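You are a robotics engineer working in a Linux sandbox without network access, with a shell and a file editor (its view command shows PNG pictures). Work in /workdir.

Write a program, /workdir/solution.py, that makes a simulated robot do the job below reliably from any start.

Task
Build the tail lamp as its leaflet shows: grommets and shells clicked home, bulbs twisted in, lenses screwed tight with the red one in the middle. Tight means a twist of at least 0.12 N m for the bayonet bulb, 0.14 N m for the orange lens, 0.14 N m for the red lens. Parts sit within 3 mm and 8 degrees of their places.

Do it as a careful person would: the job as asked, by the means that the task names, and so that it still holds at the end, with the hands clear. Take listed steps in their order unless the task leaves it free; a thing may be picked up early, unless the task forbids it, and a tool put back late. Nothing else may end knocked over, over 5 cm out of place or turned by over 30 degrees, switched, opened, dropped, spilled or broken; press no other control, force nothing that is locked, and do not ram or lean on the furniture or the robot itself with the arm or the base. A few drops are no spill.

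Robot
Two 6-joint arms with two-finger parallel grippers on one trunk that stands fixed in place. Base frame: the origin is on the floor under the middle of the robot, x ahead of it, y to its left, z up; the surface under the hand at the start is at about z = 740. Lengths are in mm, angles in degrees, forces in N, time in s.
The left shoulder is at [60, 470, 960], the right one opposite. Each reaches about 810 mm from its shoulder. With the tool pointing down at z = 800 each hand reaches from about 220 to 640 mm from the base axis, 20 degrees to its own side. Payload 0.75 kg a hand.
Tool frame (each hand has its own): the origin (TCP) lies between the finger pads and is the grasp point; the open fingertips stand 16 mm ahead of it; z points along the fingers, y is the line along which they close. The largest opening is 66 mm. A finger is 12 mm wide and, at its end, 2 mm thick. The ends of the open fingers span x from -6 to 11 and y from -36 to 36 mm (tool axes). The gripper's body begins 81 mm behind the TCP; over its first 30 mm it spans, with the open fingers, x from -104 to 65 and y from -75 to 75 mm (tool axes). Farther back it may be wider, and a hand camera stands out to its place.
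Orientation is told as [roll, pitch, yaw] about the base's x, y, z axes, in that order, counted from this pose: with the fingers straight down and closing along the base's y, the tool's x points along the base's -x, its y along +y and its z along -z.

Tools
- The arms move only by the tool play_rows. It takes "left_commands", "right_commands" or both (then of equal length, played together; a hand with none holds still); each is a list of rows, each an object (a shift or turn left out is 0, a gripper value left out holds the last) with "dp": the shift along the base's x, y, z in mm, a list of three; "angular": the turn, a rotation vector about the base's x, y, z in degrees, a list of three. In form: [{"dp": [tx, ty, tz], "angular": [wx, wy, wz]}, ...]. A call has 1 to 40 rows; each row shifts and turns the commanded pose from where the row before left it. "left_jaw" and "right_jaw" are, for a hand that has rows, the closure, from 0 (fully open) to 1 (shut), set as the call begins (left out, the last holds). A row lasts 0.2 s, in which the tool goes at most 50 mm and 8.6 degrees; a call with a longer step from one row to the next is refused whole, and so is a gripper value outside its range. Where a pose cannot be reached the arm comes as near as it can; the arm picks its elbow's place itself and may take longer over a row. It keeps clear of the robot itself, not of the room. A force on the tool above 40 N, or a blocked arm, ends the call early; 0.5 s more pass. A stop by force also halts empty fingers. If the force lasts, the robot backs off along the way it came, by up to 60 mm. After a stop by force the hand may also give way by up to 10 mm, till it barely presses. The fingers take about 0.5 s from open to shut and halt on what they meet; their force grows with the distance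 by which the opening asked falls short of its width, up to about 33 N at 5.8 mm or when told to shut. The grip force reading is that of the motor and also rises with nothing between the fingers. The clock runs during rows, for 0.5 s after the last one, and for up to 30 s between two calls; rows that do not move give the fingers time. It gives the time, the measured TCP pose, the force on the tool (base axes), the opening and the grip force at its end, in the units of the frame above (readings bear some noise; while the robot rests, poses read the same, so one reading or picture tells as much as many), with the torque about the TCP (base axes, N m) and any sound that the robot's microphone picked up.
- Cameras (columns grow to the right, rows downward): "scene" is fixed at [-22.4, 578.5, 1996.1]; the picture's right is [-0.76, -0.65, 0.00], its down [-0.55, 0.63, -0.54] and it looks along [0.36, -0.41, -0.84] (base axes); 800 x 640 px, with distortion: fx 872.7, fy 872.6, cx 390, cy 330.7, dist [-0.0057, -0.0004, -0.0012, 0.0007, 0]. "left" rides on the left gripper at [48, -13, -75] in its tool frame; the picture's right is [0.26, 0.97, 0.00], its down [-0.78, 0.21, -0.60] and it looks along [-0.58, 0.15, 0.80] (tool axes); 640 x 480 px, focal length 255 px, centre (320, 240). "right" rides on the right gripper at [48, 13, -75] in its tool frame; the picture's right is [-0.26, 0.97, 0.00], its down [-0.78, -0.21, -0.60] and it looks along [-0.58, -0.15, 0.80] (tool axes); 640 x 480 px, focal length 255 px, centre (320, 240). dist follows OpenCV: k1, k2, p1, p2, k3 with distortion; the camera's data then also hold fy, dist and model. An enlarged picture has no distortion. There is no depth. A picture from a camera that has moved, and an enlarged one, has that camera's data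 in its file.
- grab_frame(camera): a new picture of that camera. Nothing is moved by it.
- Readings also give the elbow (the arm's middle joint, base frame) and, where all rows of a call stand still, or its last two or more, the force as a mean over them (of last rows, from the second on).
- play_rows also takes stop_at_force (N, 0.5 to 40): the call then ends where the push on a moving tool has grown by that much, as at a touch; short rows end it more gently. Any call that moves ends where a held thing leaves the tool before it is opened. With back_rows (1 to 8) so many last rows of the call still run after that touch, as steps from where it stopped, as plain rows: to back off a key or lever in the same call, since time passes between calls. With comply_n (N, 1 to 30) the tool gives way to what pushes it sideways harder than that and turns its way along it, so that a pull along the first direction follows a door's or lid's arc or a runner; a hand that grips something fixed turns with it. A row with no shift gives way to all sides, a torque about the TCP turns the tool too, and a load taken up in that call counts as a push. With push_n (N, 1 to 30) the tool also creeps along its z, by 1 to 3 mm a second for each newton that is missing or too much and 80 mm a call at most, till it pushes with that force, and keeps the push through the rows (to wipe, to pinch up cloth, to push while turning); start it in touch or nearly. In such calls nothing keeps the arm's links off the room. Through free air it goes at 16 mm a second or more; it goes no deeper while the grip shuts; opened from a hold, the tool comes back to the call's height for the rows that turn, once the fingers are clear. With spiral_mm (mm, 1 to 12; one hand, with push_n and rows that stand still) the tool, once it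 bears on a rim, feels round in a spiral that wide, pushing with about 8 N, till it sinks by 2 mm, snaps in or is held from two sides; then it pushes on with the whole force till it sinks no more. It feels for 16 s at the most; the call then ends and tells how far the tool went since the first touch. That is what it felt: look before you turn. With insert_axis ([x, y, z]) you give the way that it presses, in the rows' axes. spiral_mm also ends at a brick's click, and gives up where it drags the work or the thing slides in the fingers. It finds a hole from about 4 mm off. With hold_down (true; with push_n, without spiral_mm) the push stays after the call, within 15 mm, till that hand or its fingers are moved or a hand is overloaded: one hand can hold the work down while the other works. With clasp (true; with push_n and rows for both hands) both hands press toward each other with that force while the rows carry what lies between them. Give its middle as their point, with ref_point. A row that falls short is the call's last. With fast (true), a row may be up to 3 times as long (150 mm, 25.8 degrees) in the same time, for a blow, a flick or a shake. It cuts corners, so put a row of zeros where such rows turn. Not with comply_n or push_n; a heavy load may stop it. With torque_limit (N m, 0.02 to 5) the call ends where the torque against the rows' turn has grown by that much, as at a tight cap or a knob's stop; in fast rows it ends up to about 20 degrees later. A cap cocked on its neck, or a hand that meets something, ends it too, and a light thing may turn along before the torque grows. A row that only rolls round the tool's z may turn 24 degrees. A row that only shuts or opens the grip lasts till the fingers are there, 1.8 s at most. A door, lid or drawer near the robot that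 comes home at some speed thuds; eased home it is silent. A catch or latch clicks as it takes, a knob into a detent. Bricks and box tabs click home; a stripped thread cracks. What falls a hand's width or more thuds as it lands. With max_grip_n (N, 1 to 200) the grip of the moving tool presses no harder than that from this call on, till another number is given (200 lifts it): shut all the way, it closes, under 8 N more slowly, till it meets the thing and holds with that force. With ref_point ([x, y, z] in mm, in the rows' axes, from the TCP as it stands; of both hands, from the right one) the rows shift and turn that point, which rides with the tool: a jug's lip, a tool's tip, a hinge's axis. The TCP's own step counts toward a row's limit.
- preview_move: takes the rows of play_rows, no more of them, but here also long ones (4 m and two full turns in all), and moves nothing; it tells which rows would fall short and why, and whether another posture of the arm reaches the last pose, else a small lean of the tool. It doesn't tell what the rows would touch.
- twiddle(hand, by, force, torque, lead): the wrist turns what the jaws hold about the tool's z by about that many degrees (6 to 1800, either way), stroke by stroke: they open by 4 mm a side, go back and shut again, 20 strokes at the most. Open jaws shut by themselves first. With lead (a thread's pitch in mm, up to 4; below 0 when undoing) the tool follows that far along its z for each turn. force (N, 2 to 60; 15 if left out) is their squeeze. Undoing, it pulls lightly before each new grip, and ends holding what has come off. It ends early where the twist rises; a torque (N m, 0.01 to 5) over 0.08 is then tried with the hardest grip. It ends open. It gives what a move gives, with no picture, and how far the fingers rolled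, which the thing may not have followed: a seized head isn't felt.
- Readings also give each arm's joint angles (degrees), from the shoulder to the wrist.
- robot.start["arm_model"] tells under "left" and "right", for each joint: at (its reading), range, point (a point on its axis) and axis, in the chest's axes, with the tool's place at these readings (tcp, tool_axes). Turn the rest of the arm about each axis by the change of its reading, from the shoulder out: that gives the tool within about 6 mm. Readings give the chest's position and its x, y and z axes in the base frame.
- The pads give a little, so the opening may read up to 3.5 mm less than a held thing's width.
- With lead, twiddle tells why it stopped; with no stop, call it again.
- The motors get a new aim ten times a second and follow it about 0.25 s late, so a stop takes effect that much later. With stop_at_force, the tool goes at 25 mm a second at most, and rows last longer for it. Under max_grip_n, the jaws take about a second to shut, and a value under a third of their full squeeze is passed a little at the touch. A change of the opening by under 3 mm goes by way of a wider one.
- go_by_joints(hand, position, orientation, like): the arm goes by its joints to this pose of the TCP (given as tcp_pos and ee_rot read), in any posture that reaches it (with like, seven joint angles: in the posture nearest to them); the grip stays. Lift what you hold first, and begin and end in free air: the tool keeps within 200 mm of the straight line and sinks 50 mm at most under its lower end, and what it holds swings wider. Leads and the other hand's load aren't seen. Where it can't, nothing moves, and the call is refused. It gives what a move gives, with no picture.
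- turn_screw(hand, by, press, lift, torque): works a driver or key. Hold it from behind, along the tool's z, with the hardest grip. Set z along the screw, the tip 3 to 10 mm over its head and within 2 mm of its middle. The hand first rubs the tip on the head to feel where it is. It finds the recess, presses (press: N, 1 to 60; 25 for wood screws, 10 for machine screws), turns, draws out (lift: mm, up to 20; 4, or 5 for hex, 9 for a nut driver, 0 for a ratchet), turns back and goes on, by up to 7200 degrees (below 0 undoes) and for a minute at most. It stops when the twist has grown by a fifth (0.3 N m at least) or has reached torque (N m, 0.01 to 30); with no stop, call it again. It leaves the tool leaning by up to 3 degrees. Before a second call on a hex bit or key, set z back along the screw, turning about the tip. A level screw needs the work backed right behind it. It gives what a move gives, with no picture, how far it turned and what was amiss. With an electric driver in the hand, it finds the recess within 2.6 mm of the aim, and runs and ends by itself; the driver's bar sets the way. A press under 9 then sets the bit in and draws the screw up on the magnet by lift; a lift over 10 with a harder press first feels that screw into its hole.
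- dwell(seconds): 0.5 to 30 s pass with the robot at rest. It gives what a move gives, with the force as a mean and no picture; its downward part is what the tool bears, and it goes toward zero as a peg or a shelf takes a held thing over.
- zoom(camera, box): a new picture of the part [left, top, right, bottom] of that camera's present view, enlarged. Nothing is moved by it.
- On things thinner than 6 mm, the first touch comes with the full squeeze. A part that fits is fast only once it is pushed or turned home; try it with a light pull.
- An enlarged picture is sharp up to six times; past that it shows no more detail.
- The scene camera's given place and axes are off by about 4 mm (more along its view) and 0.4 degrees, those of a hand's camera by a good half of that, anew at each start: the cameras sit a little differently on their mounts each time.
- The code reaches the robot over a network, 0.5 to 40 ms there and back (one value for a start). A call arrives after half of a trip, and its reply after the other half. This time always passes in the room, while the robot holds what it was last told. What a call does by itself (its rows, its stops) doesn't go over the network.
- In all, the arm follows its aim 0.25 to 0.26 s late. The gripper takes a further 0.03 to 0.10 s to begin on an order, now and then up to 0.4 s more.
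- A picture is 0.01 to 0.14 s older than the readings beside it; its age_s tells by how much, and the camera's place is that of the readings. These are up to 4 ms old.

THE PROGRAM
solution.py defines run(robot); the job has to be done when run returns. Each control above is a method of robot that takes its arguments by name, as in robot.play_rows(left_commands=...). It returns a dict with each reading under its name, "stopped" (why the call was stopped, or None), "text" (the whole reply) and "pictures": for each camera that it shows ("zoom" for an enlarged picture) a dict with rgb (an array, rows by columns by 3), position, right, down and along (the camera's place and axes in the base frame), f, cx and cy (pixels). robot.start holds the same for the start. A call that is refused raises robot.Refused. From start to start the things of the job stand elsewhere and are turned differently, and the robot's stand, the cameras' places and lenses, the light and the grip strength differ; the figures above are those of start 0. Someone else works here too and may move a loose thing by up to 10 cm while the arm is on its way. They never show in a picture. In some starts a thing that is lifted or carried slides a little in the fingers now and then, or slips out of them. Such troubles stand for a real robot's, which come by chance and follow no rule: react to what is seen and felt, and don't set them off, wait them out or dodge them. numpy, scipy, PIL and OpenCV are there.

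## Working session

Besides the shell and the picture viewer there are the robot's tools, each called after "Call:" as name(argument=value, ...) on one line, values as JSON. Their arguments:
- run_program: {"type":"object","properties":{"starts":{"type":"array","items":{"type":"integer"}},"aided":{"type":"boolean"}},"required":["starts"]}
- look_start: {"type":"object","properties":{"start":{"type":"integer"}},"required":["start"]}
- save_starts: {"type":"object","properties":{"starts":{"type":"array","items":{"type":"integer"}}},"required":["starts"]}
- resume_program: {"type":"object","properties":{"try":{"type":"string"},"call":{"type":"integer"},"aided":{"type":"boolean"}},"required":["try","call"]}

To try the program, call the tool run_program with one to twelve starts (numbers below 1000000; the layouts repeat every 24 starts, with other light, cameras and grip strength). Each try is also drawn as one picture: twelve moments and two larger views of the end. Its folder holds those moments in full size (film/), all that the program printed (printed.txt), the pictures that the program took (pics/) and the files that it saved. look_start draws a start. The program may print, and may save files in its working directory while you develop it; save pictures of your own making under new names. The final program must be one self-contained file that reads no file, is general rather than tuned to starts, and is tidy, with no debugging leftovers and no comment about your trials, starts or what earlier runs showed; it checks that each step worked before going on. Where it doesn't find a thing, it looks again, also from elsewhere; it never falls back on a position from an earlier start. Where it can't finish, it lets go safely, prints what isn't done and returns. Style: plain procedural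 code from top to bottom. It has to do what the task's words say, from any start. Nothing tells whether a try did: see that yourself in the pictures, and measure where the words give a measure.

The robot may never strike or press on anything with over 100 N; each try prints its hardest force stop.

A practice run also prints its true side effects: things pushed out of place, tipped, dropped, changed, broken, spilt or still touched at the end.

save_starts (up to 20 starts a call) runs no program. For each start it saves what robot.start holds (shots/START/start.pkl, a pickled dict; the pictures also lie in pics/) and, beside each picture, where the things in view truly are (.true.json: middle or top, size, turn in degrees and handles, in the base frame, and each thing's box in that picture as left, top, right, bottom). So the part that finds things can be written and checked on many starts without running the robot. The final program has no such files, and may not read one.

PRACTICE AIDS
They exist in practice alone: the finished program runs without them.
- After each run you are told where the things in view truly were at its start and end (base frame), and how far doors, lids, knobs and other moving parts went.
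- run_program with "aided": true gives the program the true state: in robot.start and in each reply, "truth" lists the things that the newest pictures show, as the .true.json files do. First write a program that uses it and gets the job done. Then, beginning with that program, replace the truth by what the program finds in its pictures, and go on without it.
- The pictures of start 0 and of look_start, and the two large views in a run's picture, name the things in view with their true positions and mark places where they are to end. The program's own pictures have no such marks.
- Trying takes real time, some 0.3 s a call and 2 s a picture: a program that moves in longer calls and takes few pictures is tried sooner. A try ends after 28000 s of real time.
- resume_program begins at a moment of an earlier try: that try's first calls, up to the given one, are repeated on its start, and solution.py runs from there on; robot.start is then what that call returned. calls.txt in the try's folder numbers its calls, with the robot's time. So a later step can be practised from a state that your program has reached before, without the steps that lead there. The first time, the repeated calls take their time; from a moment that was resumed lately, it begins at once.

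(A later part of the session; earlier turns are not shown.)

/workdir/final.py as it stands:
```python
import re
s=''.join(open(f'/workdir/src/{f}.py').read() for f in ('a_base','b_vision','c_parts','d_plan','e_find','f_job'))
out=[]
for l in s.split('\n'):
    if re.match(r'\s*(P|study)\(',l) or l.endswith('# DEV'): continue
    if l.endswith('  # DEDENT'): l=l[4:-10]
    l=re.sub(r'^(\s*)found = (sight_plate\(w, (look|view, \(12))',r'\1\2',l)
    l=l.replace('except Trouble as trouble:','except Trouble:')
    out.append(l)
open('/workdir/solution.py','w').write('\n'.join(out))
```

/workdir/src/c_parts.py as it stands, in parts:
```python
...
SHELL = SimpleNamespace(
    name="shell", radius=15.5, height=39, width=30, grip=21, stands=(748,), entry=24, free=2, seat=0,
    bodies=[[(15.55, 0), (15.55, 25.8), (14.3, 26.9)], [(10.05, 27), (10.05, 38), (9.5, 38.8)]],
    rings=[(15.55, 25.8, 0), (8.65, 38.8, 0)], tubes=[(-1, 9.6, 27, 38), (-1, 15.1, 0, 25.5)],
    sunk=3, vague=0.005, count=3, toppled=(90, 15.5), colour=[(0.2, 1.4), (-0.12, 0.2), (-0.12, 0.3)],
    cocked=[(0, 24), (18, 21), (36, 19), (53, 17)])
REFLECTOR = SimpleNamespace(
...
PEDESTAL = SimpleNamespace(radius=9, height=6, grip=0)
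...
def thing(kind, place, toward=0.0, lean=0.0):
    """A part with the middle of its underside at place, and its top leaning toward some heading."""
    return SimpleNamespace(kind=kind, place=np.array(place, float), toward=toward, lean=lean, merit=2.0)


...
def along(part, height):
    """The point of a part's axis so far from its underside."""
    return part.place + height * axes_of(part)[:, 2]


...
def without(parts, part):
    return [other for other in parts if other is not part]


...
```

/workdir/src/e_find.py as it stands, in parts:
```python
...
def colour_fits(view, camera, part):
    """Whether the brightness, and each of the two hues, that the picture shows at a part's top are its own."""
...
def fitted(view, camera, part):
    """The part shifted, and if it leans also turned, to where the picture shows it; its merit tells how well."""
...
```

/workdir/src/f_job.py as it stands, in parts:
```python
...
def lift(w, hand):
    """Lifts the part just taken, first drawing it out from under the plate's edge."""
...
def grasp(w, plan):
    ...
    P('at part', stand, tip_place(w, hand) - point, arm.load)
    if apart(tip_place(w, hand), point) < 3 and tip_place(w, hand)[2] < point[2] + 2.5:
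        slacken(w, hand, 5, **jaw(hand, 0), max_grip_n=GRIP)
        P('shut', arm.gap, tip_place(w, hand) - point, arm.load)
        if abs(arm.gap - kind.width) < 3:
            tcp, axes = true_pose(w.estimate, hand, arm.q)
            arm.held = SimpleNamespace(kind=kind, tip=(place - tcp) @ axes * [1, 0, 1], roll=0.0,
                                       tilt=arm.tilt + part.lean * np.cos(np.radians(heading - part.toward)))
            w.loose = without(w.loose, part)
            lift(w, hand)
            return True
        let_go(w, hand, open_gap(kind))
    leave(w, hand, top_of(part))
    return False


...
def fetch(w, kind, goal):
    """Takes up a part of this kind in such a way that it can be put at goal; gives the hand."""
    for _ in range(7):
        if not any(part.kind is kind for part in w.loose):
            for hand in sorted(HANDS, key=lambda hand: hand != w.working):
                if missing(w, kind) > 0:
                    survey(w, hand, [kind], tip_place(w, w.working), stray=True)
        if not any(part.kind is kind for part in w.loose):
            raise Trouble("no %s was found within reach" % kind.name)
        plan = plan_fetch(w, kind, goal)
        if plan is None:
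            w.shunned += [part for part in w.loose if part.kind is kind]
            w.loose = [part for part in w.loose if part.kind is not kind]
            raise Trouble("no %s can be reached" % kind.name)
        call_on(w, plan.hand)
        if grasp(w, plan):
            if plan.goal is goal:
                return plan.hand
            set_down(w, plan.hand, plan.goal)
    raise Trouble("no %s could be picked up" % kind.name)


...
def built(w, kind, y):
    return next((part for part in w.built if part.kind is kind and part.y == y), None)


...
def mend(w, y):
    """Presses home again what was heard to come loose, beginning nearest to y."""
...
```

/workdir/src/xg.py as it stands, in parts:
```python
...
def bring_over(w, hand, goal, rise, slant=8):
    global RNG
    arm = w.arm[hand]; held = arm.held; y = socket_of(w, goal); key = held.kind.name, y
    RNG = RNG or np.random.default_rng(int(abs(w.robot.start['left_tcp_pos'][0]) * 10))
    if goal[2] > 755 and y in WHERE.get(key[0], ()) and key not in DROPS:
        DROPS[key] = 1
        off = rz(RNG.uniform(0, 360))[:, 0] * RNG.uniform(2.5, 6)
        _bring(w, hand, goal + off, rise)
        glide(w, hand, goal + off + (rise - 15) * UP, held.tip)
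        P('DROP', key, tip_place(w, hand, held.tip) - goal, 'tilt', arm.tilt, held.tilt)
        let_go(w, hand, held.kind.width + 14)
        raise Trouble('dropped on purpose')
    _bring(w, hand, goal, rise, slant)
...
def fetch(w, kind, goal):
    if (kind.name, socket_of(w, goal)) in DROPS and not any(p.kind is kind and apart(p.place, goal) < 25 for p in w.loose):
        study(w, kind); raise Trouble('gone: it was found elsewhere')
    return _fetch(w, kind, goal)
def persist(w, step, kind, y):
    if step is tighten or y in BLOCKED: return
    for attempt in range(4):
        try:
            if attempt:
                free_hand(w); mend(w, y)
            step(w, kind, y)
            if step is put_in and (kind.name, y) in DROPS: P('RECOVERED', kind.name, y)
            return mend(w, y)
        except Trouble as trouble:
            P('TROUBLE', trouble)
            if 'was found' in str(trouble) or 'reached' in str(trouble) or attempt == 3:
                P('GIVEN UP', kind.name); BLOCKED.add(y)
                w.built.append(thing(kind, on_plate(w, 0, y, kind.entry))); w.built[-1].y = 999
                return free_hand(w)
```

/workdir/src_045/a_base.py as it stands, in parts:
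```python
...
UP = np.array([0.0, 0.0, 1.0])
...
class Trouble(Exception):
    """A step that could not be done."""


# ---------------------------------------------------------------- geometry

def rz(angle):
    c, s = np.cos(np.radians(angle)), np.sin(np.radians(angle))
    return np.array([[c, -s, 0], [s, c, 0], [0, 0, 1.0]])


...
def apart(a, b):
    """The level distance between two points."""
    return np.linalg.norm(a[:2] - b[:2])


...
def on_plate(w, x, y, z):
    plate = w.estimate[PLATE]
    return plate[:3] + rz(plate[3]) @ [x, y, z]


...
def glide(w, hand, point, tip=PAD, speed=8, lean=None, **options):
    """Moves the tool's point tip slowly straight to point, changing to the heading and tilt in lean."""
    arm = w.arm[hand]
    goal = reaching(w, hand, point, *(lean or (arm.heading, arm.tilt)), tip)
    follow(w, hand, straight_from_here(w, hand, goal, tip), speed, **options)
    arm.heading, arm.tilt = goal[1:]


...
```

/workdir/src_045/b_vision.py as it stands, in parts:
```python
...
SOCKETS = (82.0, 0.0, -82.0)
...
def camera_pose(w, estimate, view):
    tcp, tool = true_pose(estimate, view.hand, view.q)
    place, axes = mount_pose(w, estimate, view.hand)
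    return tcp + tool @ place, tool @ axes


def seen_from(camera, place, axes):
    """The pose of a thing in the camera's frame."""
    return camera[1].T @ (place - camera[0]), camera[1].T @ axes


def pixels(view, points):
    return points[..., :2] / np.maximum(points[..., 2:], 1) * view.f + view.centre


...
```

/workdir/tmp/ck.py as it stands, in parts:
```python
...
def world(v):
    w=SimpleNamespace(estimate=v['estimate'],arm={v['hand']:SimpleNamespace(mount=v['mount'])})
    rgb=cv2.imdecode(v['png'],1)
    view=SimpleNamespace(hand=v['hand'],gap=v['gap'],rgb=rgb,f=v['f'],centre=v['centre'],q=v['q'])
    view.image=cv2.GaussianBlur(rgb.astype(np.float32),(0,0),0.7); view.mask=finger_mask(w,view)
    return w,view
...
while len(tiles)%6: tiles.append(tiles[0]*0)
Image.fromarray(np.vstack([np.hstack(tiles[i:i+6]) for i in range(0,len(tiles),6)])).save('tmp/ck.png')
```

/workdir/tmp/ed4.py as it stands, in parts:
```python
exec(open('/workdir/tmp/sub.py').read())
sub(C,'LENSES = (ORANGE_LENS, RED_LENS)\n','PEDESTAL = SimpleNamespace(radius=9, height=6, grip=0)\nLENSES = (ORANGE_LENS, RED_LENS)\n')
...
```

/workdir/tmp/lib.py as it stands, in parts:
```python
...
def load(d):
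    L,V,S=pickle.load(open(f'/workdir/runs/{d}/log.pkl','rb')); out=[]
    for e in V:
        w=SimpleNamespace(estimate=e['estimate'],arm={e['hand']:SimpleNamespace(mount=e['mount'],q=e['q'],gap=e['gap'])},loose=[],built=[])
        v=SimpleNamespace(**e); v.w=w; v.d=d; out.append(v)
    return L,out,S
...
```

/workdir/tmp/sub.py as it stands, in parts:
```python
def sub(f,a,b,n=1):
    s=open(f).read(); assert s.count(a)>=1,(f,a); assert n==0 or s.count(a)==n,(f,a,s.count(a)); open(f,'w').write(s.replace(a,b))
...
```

```bash
cd /workdir && python3 - <<'EOF'
exec(open('/workdir/tmp/sub.py').read())
sub(C,"cocked=[(0, 24), (18, 21), (36, 19), (53, 17)])","cocked=[(0, 24), (31, 14), (40, 15), (49, 16), (58, 17.5)])")
sub(F,'''            w.loose = without(w.loose, part)
            lift(w, hand)
''','''            w.loose = without(w.loose, part)
            if 0 < part.lean < 65:  # lifted straight up, it would hook what it is caught on
                glide(w, hand, along(part, 14) + UP, arm.held.tip, speed=3)
            lift(w, hand)
''')
sub(A,'''    """A step that could not be done."""
''','''    """A step that could not be done."""


class Lost(Trouble):
    """A part that a search of the whole table did not find."""
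''')
sub(F,'raise Trouble("no %s was found within reach" % kind.name)','raise Lost("no %s was found within reach" % kind.name)')
sub(F,'''            return mend(w, y)
        except Trouble as trouble:
''','''            return mend(w, y)
        except Lost:
            if attempt:
                raise
        except Trouble as trouble:
''')
EOF
sed -e "s/^WHERE = .*/WHERE = {'shell': (-82, 0, 82)}; LAST = 16/" -e "s/RNG.uniform(2.5, 6)/RNG.uniform(4, 6)/" -e "s/if (kind.name, socket_of(w, goal)) in DROPS and not any/if goal[2] > 755 and (kind.name, socket_of(w, goal)) in DROPS and not any/" src/xg.py > src/xj.py
python3 - <<'EOF'
s=open('/workdir/src/xj.py').read()
s=s.replace("w.built.append(thing(kind, on_plate(w, 0, y, kind.entry))); w.built[-1].y = 999","w.built.append(thing(PEDESTAL, on_plate(w, 0, y, 55))); w.built[-1].y = 999; SHELL.count += 0")
s=s.replace("def persist(w, step, kind, y):\n","PEDESTAL.name = 'block'\ndef persist(w, step, kind, y):\n")
open('/workdir/src/xj.py','w').write(s)
EOF
./build.sh src/f_job.py src/xj.py src/dev.py && cat > tmp/ck4.py <<'EOF'
exec(open('/workdir/tmp/ck.py').read().split("HOOK=")[0])
for d in sorted(glob.glob('runs/050_start*'))+['runs/049_start82']:
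    for v in pickle.load(open(d+'/log.pkl','rb'))[1]:
        if 'check_cocked' in v['caller'] and v['n']<480:
            kind=SHELL; w,view=world(v); cam=camera_pose(w,w.estimate,view)
            y=min(SOCKETS,key=lambda y: np.linalg.norm(pixels(view,seen_from(cam,on_plate(w,0,y,40),np.eye(3))[0])-[320,240])); axis=on_plate(w,0,y,0)
            if sum(b[0]=='reflector' for b in v['built']) or sum(b[0]=='shell' for b in v['built'])==3: continue
            G=[thing(kind, on_plate(w, 0, y, height) - 8 * np.sin(np.radians(lean)) * rz(toward)[:, 0], toward, lean) for lean, height in kind.cocked for toward in range(0, 360, 15 if lean else 360)]
            p=max((fitted(view,cam,g) for g in G),key=lambda p:p.merit); hues=colour_fits(view,cam,p)[1:]
            print(d[-3:],v['n'],'%s %.2f under %s tw %.0f lean %.0f hue %s'%('YES' if p.merit>1 and all(hues) else 'no',p.merit,p.place-axis,p.toward,p.lean,all(hues)),[t['tilt'] for t in v['truth'] if t['name'].startswith('holder') and apart(np.array(t['centre']),axis)<30],flush=True)
EOF
timeout 200 python3 tmp/ck4.py
```

```text
108 308 YES 1.63 under [ 2.  -0.  17.3] tw 179 lean 45 hue True [44]
109 334 YES 1.53 under [-2.6  1.3 15.6] tw 326 lean 41 hue True [41]
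109 341 YES 1.52 under [-2.6  1.4 15.8] tw 326 lean 41 hue True [41]
109 422 no 0.85 under [10.2  4.7 13. ] tw 180 lean 33 hue False []
110 337 YES 1.58 under [ 1.  -2.9 15.1] tw 116 lean 40 hue True [39]
110 462 YES 1.21 under [ 0.1 -0.5 19. ] tw 315 lean 57 hue True [58]
110 469 YES 1.24 under [ 0.3 -0.2 19. ] tw 315 lean 57 hue True [58]
110 476 YES 1.27 under [ 0.4 -0.2 19. ] tw 315 lean 57 hue True [58]
112 317 YES 1.31 under [ 1.1 -0.8 16.4] tw 128 lean 45 hue True [46]
113 326 YES 1.80 under [ 1.7  0.7 17.4] tw 198 lean 45 hue True [45]
113 461 YES 1.10 under [ 0.5  4.3 12.8] tw 239 lean 30 hue True [9]
t82 30 YES 1.59 under [ 0.6  0.  17.6] tw 174 lean 53 hue True [53]
```

Call:
run_program(starts=[108,110,112,113], aided=true)

```text
start 108: the program ran to its end; ended at 1502 s after 835 calls; force stops 0; side effects: none; picture: runs/051_start108/film.png
truly, at the start (base frame, mm): coil spring middle [342.0, 311.0, 755.0], turned -79.0 degrees; brown rivet disc middle [399.0, 322.0, 759.0], turned -79.0 degrees; chrome reflector middle [578.0, -144.0, 747.0], turned -90.0 degrees; coil spring middle [354.0, 252.0, 755.0], turned -9.0 degrees; brown rivet disc middle [411.0, 263.0, 759.0], turned -54.0 degrees; chrome reflector middle [537.0, -286.0, 747.0], turned -96.0 degrees; coil spring middle [366.0, 193.0, 755.0], turned 61.0 degrees; brown rivet disc middle [422.0, 204.0, 759.0], turned -29.0 degrees; chrome reflector middle [477.0, -375.0, 747.0], turned -51.0 degrees; holder shell middle [456.0, 334.0, 767.0], turned -79.0 degrees; bayonet bulb middle [389.0, -91.0, 762.0], turned -63.0 degrees; orange lens middle [713.0, -211.0, 774.0], turned -103.0 degrees; holder shell middle [467.0, 275.0, 767.0], turned -79.0 degrees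; bayonet bulb middle [409.0, -131.0, 762.0], turned -63.0 degrees; red lens middle [610.0, -219.0, 774.0], turned -85.0 degrees; holder shell middle [479.0, 216.0, 767.0], turned -79.0 degrees
truly, at the end (base frame, mm): brown rivet disc middle [495.0, 107.0, 787.0], turned -102.0 degrees; chrome reflector middle [578.0, -144.0, 747.0], turned -90.0 degrees; chrome reflector middle [537.0, -286.0, 747.0], turned -96.0 degrees; chrome reflector middle [477.0, -375.0, 747.0], turned -51.0 degrees; holder shell middle [495.0, 107.0, 786.0], turned -133.0 degrees; bayonet bulb middle [390.0, -90.0, 762.0], turned -63.0 degrees; orange lens middle [713.0, -211.0, 774.0], turned -103.0 degrees; holder shell middle [495.0, -57.0, 786.0], turned -66.0 degrees; bayonet bulb middle [411.0, -130.0, 762.0], turned -63.0 degrees; red lens middle [610.0, -219.0, 774.0], turned -85.0 degrees; holder shell middle [495.0, 25.0, 786.0], turned -63.0 degrees; bayonet bulb middle [432.0, -170.0, 762.0], turned -63.0 degrees; orange lens middle [642.0, -377.0, 774.0], turned -78.0 degrees; mounting grommet middle [495.0, 161.0, 768.0], turned -87.0 degrees; mounting grommet middle [495.0, -111.0, 768.0], turned -52.0 degrees; parts board middle [411.0, 265.0, 750.0], turned -79.0 degrees
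The tail lamp is built.

start 110: the program ran to its end; ended at 576 s after 417 calls; force stops 0; side effects: lb shell on the floor; picture: runs/051_start110/film.png
truly, at the start (base frame, mm): coil spring middle [516.0, 344.0, 755.0], turned -75.0 degrees; brown rivet disc middle [572.0, 360.0, 759.0], turned -75.0 degrees; chrome reflector middle [533.0, -193.0, 747.0], turned -71.0 degrees; coil spring middle [532.0, 286.0, 755.0], turned -5.0 degrees; brown rivet disc middle [588.0, 302.0, 759.0], turned -50.0 degrees; chrome reflector middle [525.0, -277.0, 747.0], turned -118.0 degrees; coil spring middle [548.0, 229.0, 755.0], turned 65.0 degrees; brown rivet disc middle [604.0, 244.0, 759.0], turned -25.0 degrees; chrome reflector middle [626.0, -254.0, 747.0], turned -90.0 degrees; holder shell middle [628.0, 375.0, 767.0], turned -75.0 degrees; bayonet bulb middle [445.0, -169.0, 762.0], turned -111.0 degrees; orange lens middle [698.0, -246.0, 774.0], turned -106.0 degrees; holder shell middle [644.0, 317.0, 767.0], turned -75.0 degrees; bayonet bulb middle [429.0, -211.0, 762.0], turned -111.0 degrees; red lens middle [645.0, -94.0, 774.0], turned -120.0 degrees; holder shell middle [660.0, 259.0, 767.0], turned -75.0 degrees
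truly, at the end (base frame, mm): brown rivet disc middle [495.0, 107.0, 787.0], turned -107.0 degrees; chrome reflector middle [533.0, -193.0, 747.0], turned -71.0 degrees; brown rivet disc middle [495.0, 24.0, 787.0], turned -54.0 degrees; chrome reflector middle [525.0, -277.0, 747.0], turned -118.0 degrees; brown rivet disc middle [495.0, -57.0, 787.0], turned -85.0 degrees; chrome reflector middle [626.0, -254.0, 747.0], turned -90.0 degrees; holder shell middle [517.0, -20.0, 782.0], turned 25.0 degrees; bayonet bulb middle [446.0, -168.0, 762.0], turned -110.0 degrees; orange lens middle [698.0, -246.0, 774.0], turned -106.0 degrees; holder shell middle [495.0, 25.0, 786.0], turned -23.0 degrees; bayonet bulb middle [431.0, -210.0, 762.0], turned -110.0 degrees; red lens middle [645.0, -94.0, 774.0], turned -120.0 degrees; bayonet bulb middle [415.0, -253.0, 762.0], turned -110.0 degrees; orange lens middle [651.0, -374.0, 774.0], turned -123.0 degrees; mounting grommet middle [495.0, 161.0, 768.0], turned -70.0 degrees; mounting grommet middle [495.0, -111.0, 768.0], turned -103.0 degrees
The tail lamp is built.

start 112: the program ran to its end; ended at 544 s after 400 calls; force stops 0; side effects: none; picture: runs/051_start112/film.png
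truly, at the start (base frame, mm): coil spring middle [488.0, 352.0, 755.0], turned -100.0 degrees; brown rivet disc middle [545.0, 342.0, 759.0], turned -100.0 degrees; chrome reflector middle [614.0, -66.0, 747.0], turned -112.0 degrees; coil spring middle [478.0, 293.0, 755.0], turned -30.0 degrees; brown rivet disc middle [535.0, 283.0, 759.0], turned -75.0 degrees; chrome reflector middle [513.0, -251.0, 747.0], turned -108.0 degrees; coil spring middle [467.0, 234.0, 755.0], turned 40.0 degrees; brown rivet disc middle [524.0, 224.0, 759.0], turned -50.0 degrees; chrome reflector middle [501.0, -399.0, 747.0], turned -97.0 degrees; holder shell middle [602.0, 332.0, 767.0], turned -100.0 degrees; bayonet bulb middle [411.0, -207.0, 762.0], turned -115.0 degrees; orange lens middle [629.0, -263.0, 774.0], turned -83.0 degrees; holder shell middle [592.0, 273.0, 767.0], turned -100.0 degrees; bayonet bulb middle [392.0, -247.0, 762.0], turned -115.0 degrees; red lens middle [621.0, -146.0, 774.0], turned -85.0 degrees; holder shell middle [582.0, 214.0, 767.0], turned -100.0 degrees
truly, at the end (base frame, mm): brown rivet disc middle [495.0, 107.0, 787.0], turned -125.0 degrees; chrome reflector middle [614.0, -66.0, 747.0], turned -112.0 degrees; coil spring middle [495.0, -57.0, 777.0], turned -11.0 degrees; chrome reflector middle [513.0, -251.0, 747.0], turned -108.0 degrees; brown rivet disc middle [495.0, -57.0, 787.0], turned -39.0 degrees; chrome reflector middle [501.0, -399.0, 747.0], turned -97.0 degrees; holder shell middle [495.0, 25.0, 786.0], turned -143.0 degrees; bayonet bulb middle [413.0, -205.0, 762.0], turned -114.0 degrees; orange lens middle [629.0, -263.0, 774.0], turned -83.0 degrees; holder shell middle [339.0, -63.0, 756.0], turned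 -105.0 degrees; bayonet bulb middle [395.0, -246.0, 762.0], turned -112.0 degrees; red lens middle [621.0, -146.0, 774.0], turned -85.0 degrees; holder shell middle [303.0, 19.0, 756.0], turned -7.0 degrees; bayonet bulb middle [376.0, -287.0, 762.0], turned -109.0 degrees; orange lens middle [636.0, -374.0, 774.0], turned -73.0 degrees; mounting grommet middle [495.0, -111.0, 768.0], turned -120.0 degrees
The tail lamp is built.

start 113: the program ran to its end; ended at 519 s after 365 calls; force stops 0; side effects: none; picture: runs/051_start113/film.png
truly, at the start (base frame, mm): coil spring middle [346.0, 361.0, 755.0], turned -58.0 degrees; brown rivet disc middle [396.0, 391.0, 759.0], turned -58.0 degrees; chrome reflector middle [517.0, -191.0, 747.0], turned -88.0 degrees; coil spring middle [378.0, 310.0, 755.0], turned 12.0 degrees; brown rivet disc middle [427.0, 341.0, 759.0], turned -33.0 degrees; chrome reflector middle [565.0, -285.0, 747.0], turned -104.0 degrees; coil spring middle [410.0, 259.0, 755.0], turned 82.0 degrees; brown rivet disc middle [459.0, 290.0, 759.0], turned -8.0 degrees; chrome reflector middle [496.0, -268.0, 747.0], turned -71.0 degrees; holder shell middle [445.0, 422.0, 767.0], turned -58.0 degrees; bayonet bulb middle [422.0, -154.0, 762.0], turned -102.0 degrees; orange lens middle [705.0, -239.0, 774.0], turned -71.0 degrees; holder shell middle [477.0, 371.0, 767.0], turned -58.0 degrees; bayonet bulb middle [412.0, -198.0, 762.0], turned -102.0 degrees; red lens middle [630.0, -132.0, 774.0], turned -57.0 degrees; holder shell middle [508.0, 321.0, 767.0], turned -58.0 degrees
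truly, at the end (base frame, mm): brown rivet disc middle [496.0, 107.0, 787.0], turned -111.0 degrees; chrome reflector middle [517.0, -191.0, 747.0], turned -88.0 degrees; brown rivet disc middle [495.0, 25.0, 787.0], turned -116.0 degrees; chrome reflector middle [565.0, -285.0, 747.0], turned -104.0 degrees; brown rivet disc middle [495.0, -57.0, 787.0], turned -77.0 degrees; chrome reflector middle [496.0, -268.0, 747.0], turned -71.0 degrees; holder shell middle [388.0, -68.0, 756.0], turned -48.0 degrees; bayonet bulb middle [422.0, -152.0, 762.0], turned -102.0 degrees; orange lens middle [705.0, -239.0, 774.0], turned -71.0 degrees; holder shell middle [495.0, 107.0, 786.0], turned -77.0 degrees; bayonet bulb middle [412.0, -196.0, 762.0], turned -102.0 degrees; red lens middle [630.0, -132.0, 774.0], turned -57.0 degrees; holder shell middle [502.0, 65.0, 781.0], turned 58.0 degrees; bayonet bulb middle [403.0, -240.0, 762.0], turned -102.0 degrees; orange lens middle [656.0, -327.0, 774.0], turned -107.0 degrees; mounting grommet middle [495.0, 161.0, 768.0], turned -74.0 degrees
The tail lamp is built.
```

```bash
cd /workdir; for s in 108 110 112 113; do echo == $s; grep -h "DROP\|cocked?\|TROUBLE\|GIVEN\|RECOV\|Trace\|STOPPED\|HEARD" runs/051_start$s/notes.txt | grep -v "on purpose\|gone:" | tail -n +3 | sed 's/np\.//g; s/True_/T/g; s/False_/F/g; s/\([0-9]\.[0-9][0-9]\)[0-9]*/\1/g; s/  */ /g' | cut -c1-150; done
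```

```text
== 108
[304 561s] TROUBLE no spring could be picked up
[432 836s] TROUBLE no spring could be picked up
[555 1110s] TROUBLE no spring could be picked up
[708 1321s] DROP ('shell', -82.0) [-5.9 -0.9 30.7] tilt 29.0 29.0
[716 1337s] RECOVERED shell -82.0
[720 1342s] HEARD snap
[735 1368s] DROP ('shell', 0.0) [-4.9 -1.6 28.4] tilt 14.0 14.0
[743 1375s] cocked? shell [ 3.2 1.4 14.1] merit 1.73 201 36 [T, T, T] False 0.54 TRUE [488.0, 22.0, 795.0] tilt 36
[774 1420s] HEARD snap
[777 1424s] RECOVERED shell 0.0
[790 1448s] DROP ('shell', 82.0) [ 2.1 -3.8 31.3] tilt 2.0 2.0
[798 1455s] cocked? shell [-2.8 2.3 14.5] merit 1.46 315 38 [T, T, T] False 0.57 TRUE [501.0, 101.0, 795.0] tilt 37
[831 1494s] HEARD snap
[834 1497s] RECOVERED shell 82.0
== 110
[308 419s] DROP ('shell', -82.0) [-1.5 7.3 28.8] tilt 29.0 29.0
[317 435s] cocked? shell [-2. 11.8 12.7] merit 0.90 255 31 [T, F, T] False 1.76 TRUE [517.0, -20.0, 782.0] tilt 96
[318 435s] GIVEN UP shell
[340 477s] DROP ('shell', 0.0) [ 2.3 -3.4 31.1] tilt 14.0 14.0
[348 484s] cocked? shell [-0.9 3.9 13.1] merit 1.37 279 32 [T, T, T] False 0.49 TRUE [496.0, 18.0, 795.0] tilt 31
[385 529s] HEARD snap
[388 533s] RECOVERED shell 0.0
[404 557s] DROP ('shell', 82.0) [-3.8 4.8 30.4] tilt 17.0 17.0
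[407 562s] HEARD thud, thud, thud
[412 565s] cocked? shell [11.1 3. 15. ] merit 0.78 180 32 [T, F, T] False 1.73 TRUE [495.0, 25.0, 786.0] tilt 0
[413 565s] GIVEN UP shell
== 112
[326 429s] DROP ('shell', -82.0) [-6.1 2.9 28.6] tilt 29.0 29.0
[335 445s] cocked? shell [-9.2 -5. 24. ] merit 0.94 0 0 [T, F, T] False 1.75 TRUE [303.0, 19.0, 756.0] tilt 90
[336 445s] GIVEN UP shell
[355 486s] DROP ('shell', 0.0) [ 3.1 3.9 30. ] tilt 11.0 11.0
[362 493s] RECOVERED shell 0.0
[369 500s] HEARD snap
[387 525s] DROP ('shell', 82.0) [-5.1 2.1 31.6] tilt 2.0 2.0
[395 533s] cocked? shell [11.7 2.3 14. ] merit 0.85 179 33 [T, F, T] False 1.77 TRUE [495.0, 25.0, 786.0] tilt 0
[396 533s] GIVEN UP shell
== 113
[295 406s] DROP ('shell', -82.0) [-3.5 -2.9 29.9] tilt 32.0 32.0
[304 422s] cocked? shell [-0.1 1.5 14.4] merit 0.84 222 31 [T, F, T] False 1.82 TRUE [388.0, -68.0, 756.0] tilt 90
[305 422s] GIVEN UP shell
[324 462s] DROP ('shell', 0.0) [-2.9 7.3 26.9] tilt 14.0 14.0
[332 469s] cocked? shell [ 2.2 -6.6 17. ] merit 0.92 134 28 [T, F, T] False 1.58 TRUE [502.0, 65.0, 781.0] tilt 90
[333 469s] GIVEN UP shell
[351 500s] DROP ('shell', 82.0) [ 3.9 -0.3 29.6] tilt 2.0 2.0
[358 507s] RECOVERED shell 82.0
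[363 513s] HEARD snap
```

```bash
cd /workdir && python3 final.py && python3 -c "import solution" && awk '/STEP 4 /,/STEP 7 /' runs/051_start108/notes.txt | grep -v "sink\|carried\|push\|feel" | cut -c1-190 | sed 's/  */ /g' | head -64; echo ...; awk '/STEP 4 /,/STEP 7 /' runs/051_start108/notes.txt | grep -v "sink\|carried\|push\|feel" | cut -c1-190 | sed 's/  */ /g' | tail -22
```

```text
[146 236s] ==== STEP 4 put_in spring -82.0
[148 241s] locate spring left tilt 29 29 [365.8 194.9 747.8] [ 0.5 -0.2 -0.2] merit 1.63 0 0 TRUE [366.0, 193.0, 755.0] tilt 0
[153 247s] at part 748 [ 0.4 -0.7 1.2] 1.5
[154 248s] shut 16.3 [ 1.1 -1.4 1.4] 0.1
[157 255s] plate 0.97 tilt 29.0 q [50.4 60.3 41.8 0.3 48.9 1.7]
[158 255s] held spring near [0. 0.2 0.2 0. 0. ] 0.012 1.15 far [-0.2 0.2 0.1 -4. -0. ] 0.004 1.18
[168 265s] seated? spring [ 2. -1.4 -0.9] merit 1.40 False TRUE [495.0, -57.0, 777.0] tilt 0
[168 265s] ==== STEP 5 put_in spring 0.0
[170 270s] locate spring left tilt 14 14 [353.2 253.9 747.8] [-1. -0. -0.2] merit 1.68 0 0 TRUE [354.0, 252.0, 755.0] tilt 0
[177 278s] at part 748 [-0.1 -0.5 -0.4] 2.2
[178 279s] shut 16.1 [ 0.9 -1.5 -0.2] -0.1
[181 286s] plate 0.93 tilt 14.0 q [45.6 55.6 47.5 0.5 62.6 2. ]
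[182 286s] held spring near [-0.2 0.3 -0.1 -0. 0. ] -0.001 1.41 far [-0.3 0.3 -0. -0. 0. ] -0.003 1.41
[197 300s] seated? spring [ 0.5 -0.2 1.3] merit 1.62 False TRUE [495.0, 25.0, 777.0] tilt 0
[197 300s] ==== STEP 6 put_in spring 82.0
[199 303s] locate spring left tilt 26 26 [406.3 -98.8 748.3] [ 5.9 -0.8 0.3] merit 0.53 0 0 TRUE [495.0, -57.0, 777.0] tilt 0
[201 303s] stray? spring [ 423.7 -162.2 748.5] 48 92 score 0.37 merit 0.57 True
[202 303s] stray? spring [372. -82.4 749. ] 206 88 score 0.36 merit 0.76 True
[207 322s] locate spring right tilt 44 44 [ 436. -175.2 748.4] [-1.2 7.9 0.4] merit 0.52 0 0 TRUE [495.0, -57.0, 777.0] tilt 0
[209 322s] stray? spring [ 427. -186. 748.5] 207 88 score 0.41 merit 0.96 True
[210 322s] stray? spring [ 449.8 -230.6 748.4] 207 88 score 0.40 merit 0.95 True
[211 322s] stray? spring [ 416.8 -193.5 748.4] 27 92 score 0.38 merit 0.91 True
[214 330s] stray? spring [ 493.6 -254.4 748.4] 297 88 score 0.38 merit 0.63 True
[217 339s] stray? spring [ 490.8 -254.5 748.5] 297 89 score 0.53 merit 1.25 True
[218 339s] stray? spring [ 472.3 -248.7 746.8] 0 0 score 0.51 merit 0.61 True
[219 339s] stray? spring [ 603.3 -181.7 748.5] 299 90 score 0.46 merit 0.97 True
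[222 357s] stray? spring [372.8 -82.6 748.7] 208 89 score 0.42 merit 0.79 True
[223 357s] stray? spring [ 461.7 -256.4 749.1] 198 91 score 0.42 merit 0.61 True
[224 357s] stray? spring [ 600. -249.3 748.4] 75 90 score 0.38 merit 0.94 True
[227 373s] stray? spring [ 411.9 -100. 748.5] 29 88 score 0.54 merit 0.94 True
[228 373s] stray? spring [ 483.5 -239.3 749.5] 28 88 score 0.54 merit 0.84 True
[229 373s] stray? spring [402.6 -76.2 748.5] 31 90 score 0.47 merit 0.97 False
[232 384s] stray? spring [ 476.7 -262. 748.4] 302 91 score 0.39 merit 0.88 True
[233 384s] stray? spring [ 489.5 -273.5 748.1] 118 87 score 0.36 merit 0.66 True
[237 402s] locate spring right tilt 44 44 [ 448.6 -165.9 746.9] [ 3.4 -4.8 -1.1] merit 0.65 0 0 TRUE [495.0, -57.0, 777.0] tilt 0
[241 408s] stray? spring [372.9 -82.9 748.8] 208 89 score 0.41 merit 0.78 True
[242 408s] stray? spring [ 461.4 -255.8 749.2] 205 88 score 0.41 merit 0.59 True
[243 408s] stray? spring [ 389. -114.5 748.7] 210 88 score 0.38 merit 0.52 True
[247 431s] locate spring right tilt 44 44 [ 436. -165.1 746.8] [-2.5 -3.5 -1.2] merit 0.68 0 0 TRUE [495.0, -57.0, 777.0] tilt 0
[249 431s] stray? spring [ 457.1 -206. 748.1] 0 0 score 0.39 merit 0.72 True
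[252 439s] stray? spring [ 493.8 -254. 748.3] 297 88 score 0.37 merit 0.61 True
[256 459s] locate spring right tilt 44 44 [ 430.8 -161.4 746.5] [-6.7 6.6 -1.5] merit 0.72 0 0 TRUE [495.0, -57.0, 777.0] tilt 0
[258 459s] stray? spring [ 433.5 -198. 749.5] 212 90 score 0.47 merit 0.70 True
[259 459s] stray? spring [ 451.3 -189.1 747.8] 275 95 score 0.45 merit 0.62 True
[262 467s] stray? spring [ 467.7 -265.8 748.8] 209 89 score 0.37 merit 0.72 True
[265 476s] stray? spring [ 491. -254.5 748.6] 297 89 score 0.52 merit 1.24 True
[266 476s] stray? spring [ 472.5 -248.7 746.9] 0 0 score 0.51 merit 0.58 True
[267 476s] stray? spring [ 469.6 -265.4 748.5] 297 89 score 0.50 merit 1.23 True
[270 488s] stray? spring [372.6 -82.5 748.7] 208 89 score 0.42 merit 0.78 True
[271 488s] stray? spring [ 461.4 -255.9 749.1] 204 88 score 0.42 merit 0.59 True
[272 488s] stray? spring [ 600.4 -249.3 748.5] 75 90 score 0.39 merit 0.94 True
[275 497s] stray? spring [ 412.7 -100.7 748.4] 29 89 score 0.54 merit 0.89 True
[276 497s] stray? spring [ 483.8 -239.1 749.5] 28 88 score 0.53 merit 0.82 True
[277 497s] stray? spring [402.1 -75.6 748.7] 27 92 score 0.47 merit 1.15 False
[280 508s] stray? spring [ 480.8 -260.1 748.1] 300 91 score 0.40 merit 0.87 True
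[284 522s] locate spring right tilt 44 44 [ 448.7 -165.7 747.1] [ 3.6 -4.5 -0.9] merit 0.65 0 0 TRUE [495.0, -57.0, 777.0] tilt 0
[288 528s] stray? spring [ 461.3 -256.5 749.3] 203 88 score 0.43 merit 0.59 True
[289 528s] stray? spring [372.7 -82.4 748.7] 208 89 score 0.39 merit 0.78 True
[290 528s] stray? spring [ 390.6 -117.3 748.6] 210 89 score 0.39 merit 0.57 True
[293 538s] stray? spring [ 493.7 -254.2 748.3] 297 88 score 0.39 merit 0.62 True
[294 538s] stray? spring [ 475.4 -266.1 748.5] 297 89 score 0.37 merit 0.67 True
[297 546s] stray? spring [ 473.2 -249.3 748.2] 348 87 score 0.51 merit 0.71 True
[298 546s] stray? spring [ 452.4 -208.1 748.4] 351 93 score 0.48 merit 0.71 True
[299 546s] stray? spring [397.5 -68.4 748.5] 117 83 score 0.46 merit 1.16 True
...
[565 1126s] stray? spring [490.9 278.7 748.4] 166 90 score 0.45 merit 0.79 True
[566 1126s] stray? spring [722.6 115. 748.5] 31 91 score 0.42 merit 0.74 True
[567 1126s] stray? spring [503.6 221.6 748.3] 165 93 score 0.41 merit 0.76 True
[570 1137s] stray? spring [349. 170. 748.6] 191 90 score 0.51 merit 1.22 True
[571 1137s] stray? spring [499.7 198.3 748.4] 281 88 score 0.43 merit 1.17 True
[572 1137s] stray? spring [341.6 206.8 748.5] 192 90 score 0.41 merit 0.98 True
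[575 1147s] stray? spring [447.2 -85.3 748.1] 180 91 score 0.47 merit 1.24 True
[576 1147s] stray? spring [434.5 60.2 748.5] 0 89 score 0.42 merit 1.27 True
[577 1147s] stray? spring [390.9 -72.9 748.5] 117 88 score 0.41 merit 0.77 True
[580 1157s] stray? spring [407.7 -91.5 749. ] 30 89 score 0.54 merit 1.00 True
[581 1157s] stray? spring [ 459.2 -191.5 748.3] 30 89 score 0.52 merit 0.92 True
[582 1157s] stray? spring [ 436.8 -148.1 748.1] 28 89 score 0.49 merit 0.86 True
[585 1168s] stray? spring [712.7 281.2 746.7] 57 88 score 0.45 merit 0.85 True
[586 1168s] stray? spring [502.3 204.8 748.6] 11 83 score 0.41 merit 0.96 True
[587 1168s] stray? spring [678.6 265.7 748.5] 270 90 score 0.40 merit 1.09 True
[591 1181s] locate spring left tilt 2 2 [341.6 312.1 744.5] [ 0.5 -0.9 -3.5] merit 1.56 0 0 TRUE [342.0, 311.0, 755.0] tilt 0
[595 1186s] at part 748 [-0.2 -0.2 0.1] 0.8
[596 1188s] shut 16.6 [-1.3 0.1 -0.3] 0.1
[599 1194s] plate 0.91 tilt 2.0 q [39.8 51.3 54.8 0.3 71.1 1.9]
[600 1194s] held spring near [ 1.3 0.4 0. -0. -0. ] -0.023 1.15 far [ 1.2 0.2 0.1 -4. -0. ] -0.010 1.24
[619 1210s] seated? spring [ 1.6 -1.2 -1.5] merit 1.55 False TRUE [495.0, 107.0, 777.0] tilt 0
[619 1210s] ==== STEP 7 put_in rivet disc -82.0
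```

```bash
cd /workdir && grep -m1 "^\[[0-9]* [0-9]*s\] \[('" runs/051_start108/notes.txt | cut -c1-900; awk '/STEP 0 /,/STEP 4 /' runs/051_start108/notes.txt | grep "locate\|STEP" | cut -c1-150; cat > tmp/ck5.py <<'EOF'
exec(open('/workdir/tmp/ck.py').read().split("HOOK=")[0])
V=pickle.load(open('runs/051_start108/log.pkl','rb'))[1]
last=None; T=[]
for v in V:
    s=[p[1][:2].round().tolist() for p in v['loose'] if p[0]=='spring']
    if s!=last and v['n']<330: print(v['n'],v['hand'],v['caller'][-2:],s)
    last=s
    if v['n'] in (171,199,200,207,237,247):
        im=cv2.resize(cv2.imdecode(v['png'],1),(480,360)); cv2.putText(im,str(v['n']),(3,16),0,0.6,(255,255,0),1); T.append(im)
while len(T)<6: T.append(T[0]*0)
Image.fromarray(np.vstack([np.hstack(T[:3]),np.hstack(T[3:6])])).save('tmp/ck.png')
EOF
python3 tmp/ck5.py
```

```text
[37 77s] [('spring', [353.0, 255.0], 1.59), ('rivet disc', [398.0, 325.0], 1.55), ('spring', [341.0, 313.0], 1.53), ('shell', [466.0, 277.0], 1.43), ('rivet disc', [422.0, 208.0], 1.43), ('rivet disc', [410.0, 266.0], 1.43), ('shell', [478.0, 219.0], 1.41), ('shell', [455.0, 336.0], 1.35), ('spring', [365.0, 196.0], 1.31), ('red lens', [613.0, -216.0], 1.93), ('orange lens', [717.0, -208.0], 1.86), ('grommet', [472.0, -249.0], 1.82), ('grommet', [452.0, -208.0], 1.78), ('reflector', [539.0, -284.0], 1.63), ('bulb', [431.0, -168.0], 1.36), ('bulb', [410.0, -128.0], 1.26), ('reflector', [479.0, -374.0], 1.59), ('reflector', [580.0, -142.0], 1.68), ('orange lens', [645.0, -375.0], 1.94), ('bulb', [389.0, -89.0], 1.37)]
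[37 77s] ==== STEP 0 put_in grommet -136.0
[39 82s] locate grommet right tilt 2 2 [ 472.5 -249.4  751. ] [ 0.4 -0.5  1. ] merit 1.61 0 0 
[60 106s] ==== STEP 1 click_home grommet -136.0
[69 115s] ==== STEP 2 put_in grommet 136.0
[71 120s] locate grommet right tilt 2 2 [ 450.3 -208.4  750.2] [-1.3 -0.   0.2] merit 1.61 0 0 
[94 156s] locate grommet left tilt 2 2 [371.1  29.4 741. ] [ 1.1 -0.6  1. ] merit 1.52 0 0 
[105 171s] locate grommet left tilt 2 2 [366.4  26.2 740. ] [-4.7 -3.2 -0. ] merit 0.03 0 0 
[116 204s] locate grommet left tilt 2 2 [325.6 115.5 747.5] [ 0.1  2.8 -2.5] merit 1.08 0 0 
[137 227s] ==== STEP 3 click_home grommet 136.0
[146 236s] ==== STEP 4 put_in spring -82.0
5 right ['calibrate', 'find_plate'] []
29 right ['survey', 'survey'] [[353.0, 255.0], [341.0, 313.0], [365.0, 196.0]]
116 left ['locate', 'close_look'] [[353.0, 255.0], [341.0, 313.0], [400.0, -98.0]]
124 left ['put_in', 'insert'] [[341.0, 313.0], [400.0, -98.0], [365.0, 195.0]]
149 left ['fetch', 'grasp'] [[341.0, 313.0], [400.0, -98.0], [366.0, 195.0]]
157 left ['put_in', 'insert'] [[400.0, -98.0], [354.0, 254.0]]
171 left ['fetch', 'grasp'] [[400.0, -98.0], [353.0, 254.0]]
181 left ['put_in', 'insert'] [[400.0, -98.0]]
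200 left ['fetch', 'grasp'] []
207 right ['locate', 'close_look'] [[437.0, -183.0]]
208 right ['fetch', 'grasp'] []
237 right ['locate', 'close_look'] [[445.0, -161.0]]
238 right ['fetch', 'grasp'] []
247 right ['locate', 'close_look'] [[439.0, -162.0]]
248 right ['fetch', 'grasp'] []
256 right ['locate', 'close_look'] [[438.0, -168.0]]
257 right ['fetch', 'grasp'] []
284 right ['locate', 'close_look'] [[445.0, -161.0]]
285 right ['fetch', 'grasp'] []
303 right ['locate', 'close_look'] [[445.0, -161.0]]
304 right ['fetch', 'grasp'] []
```

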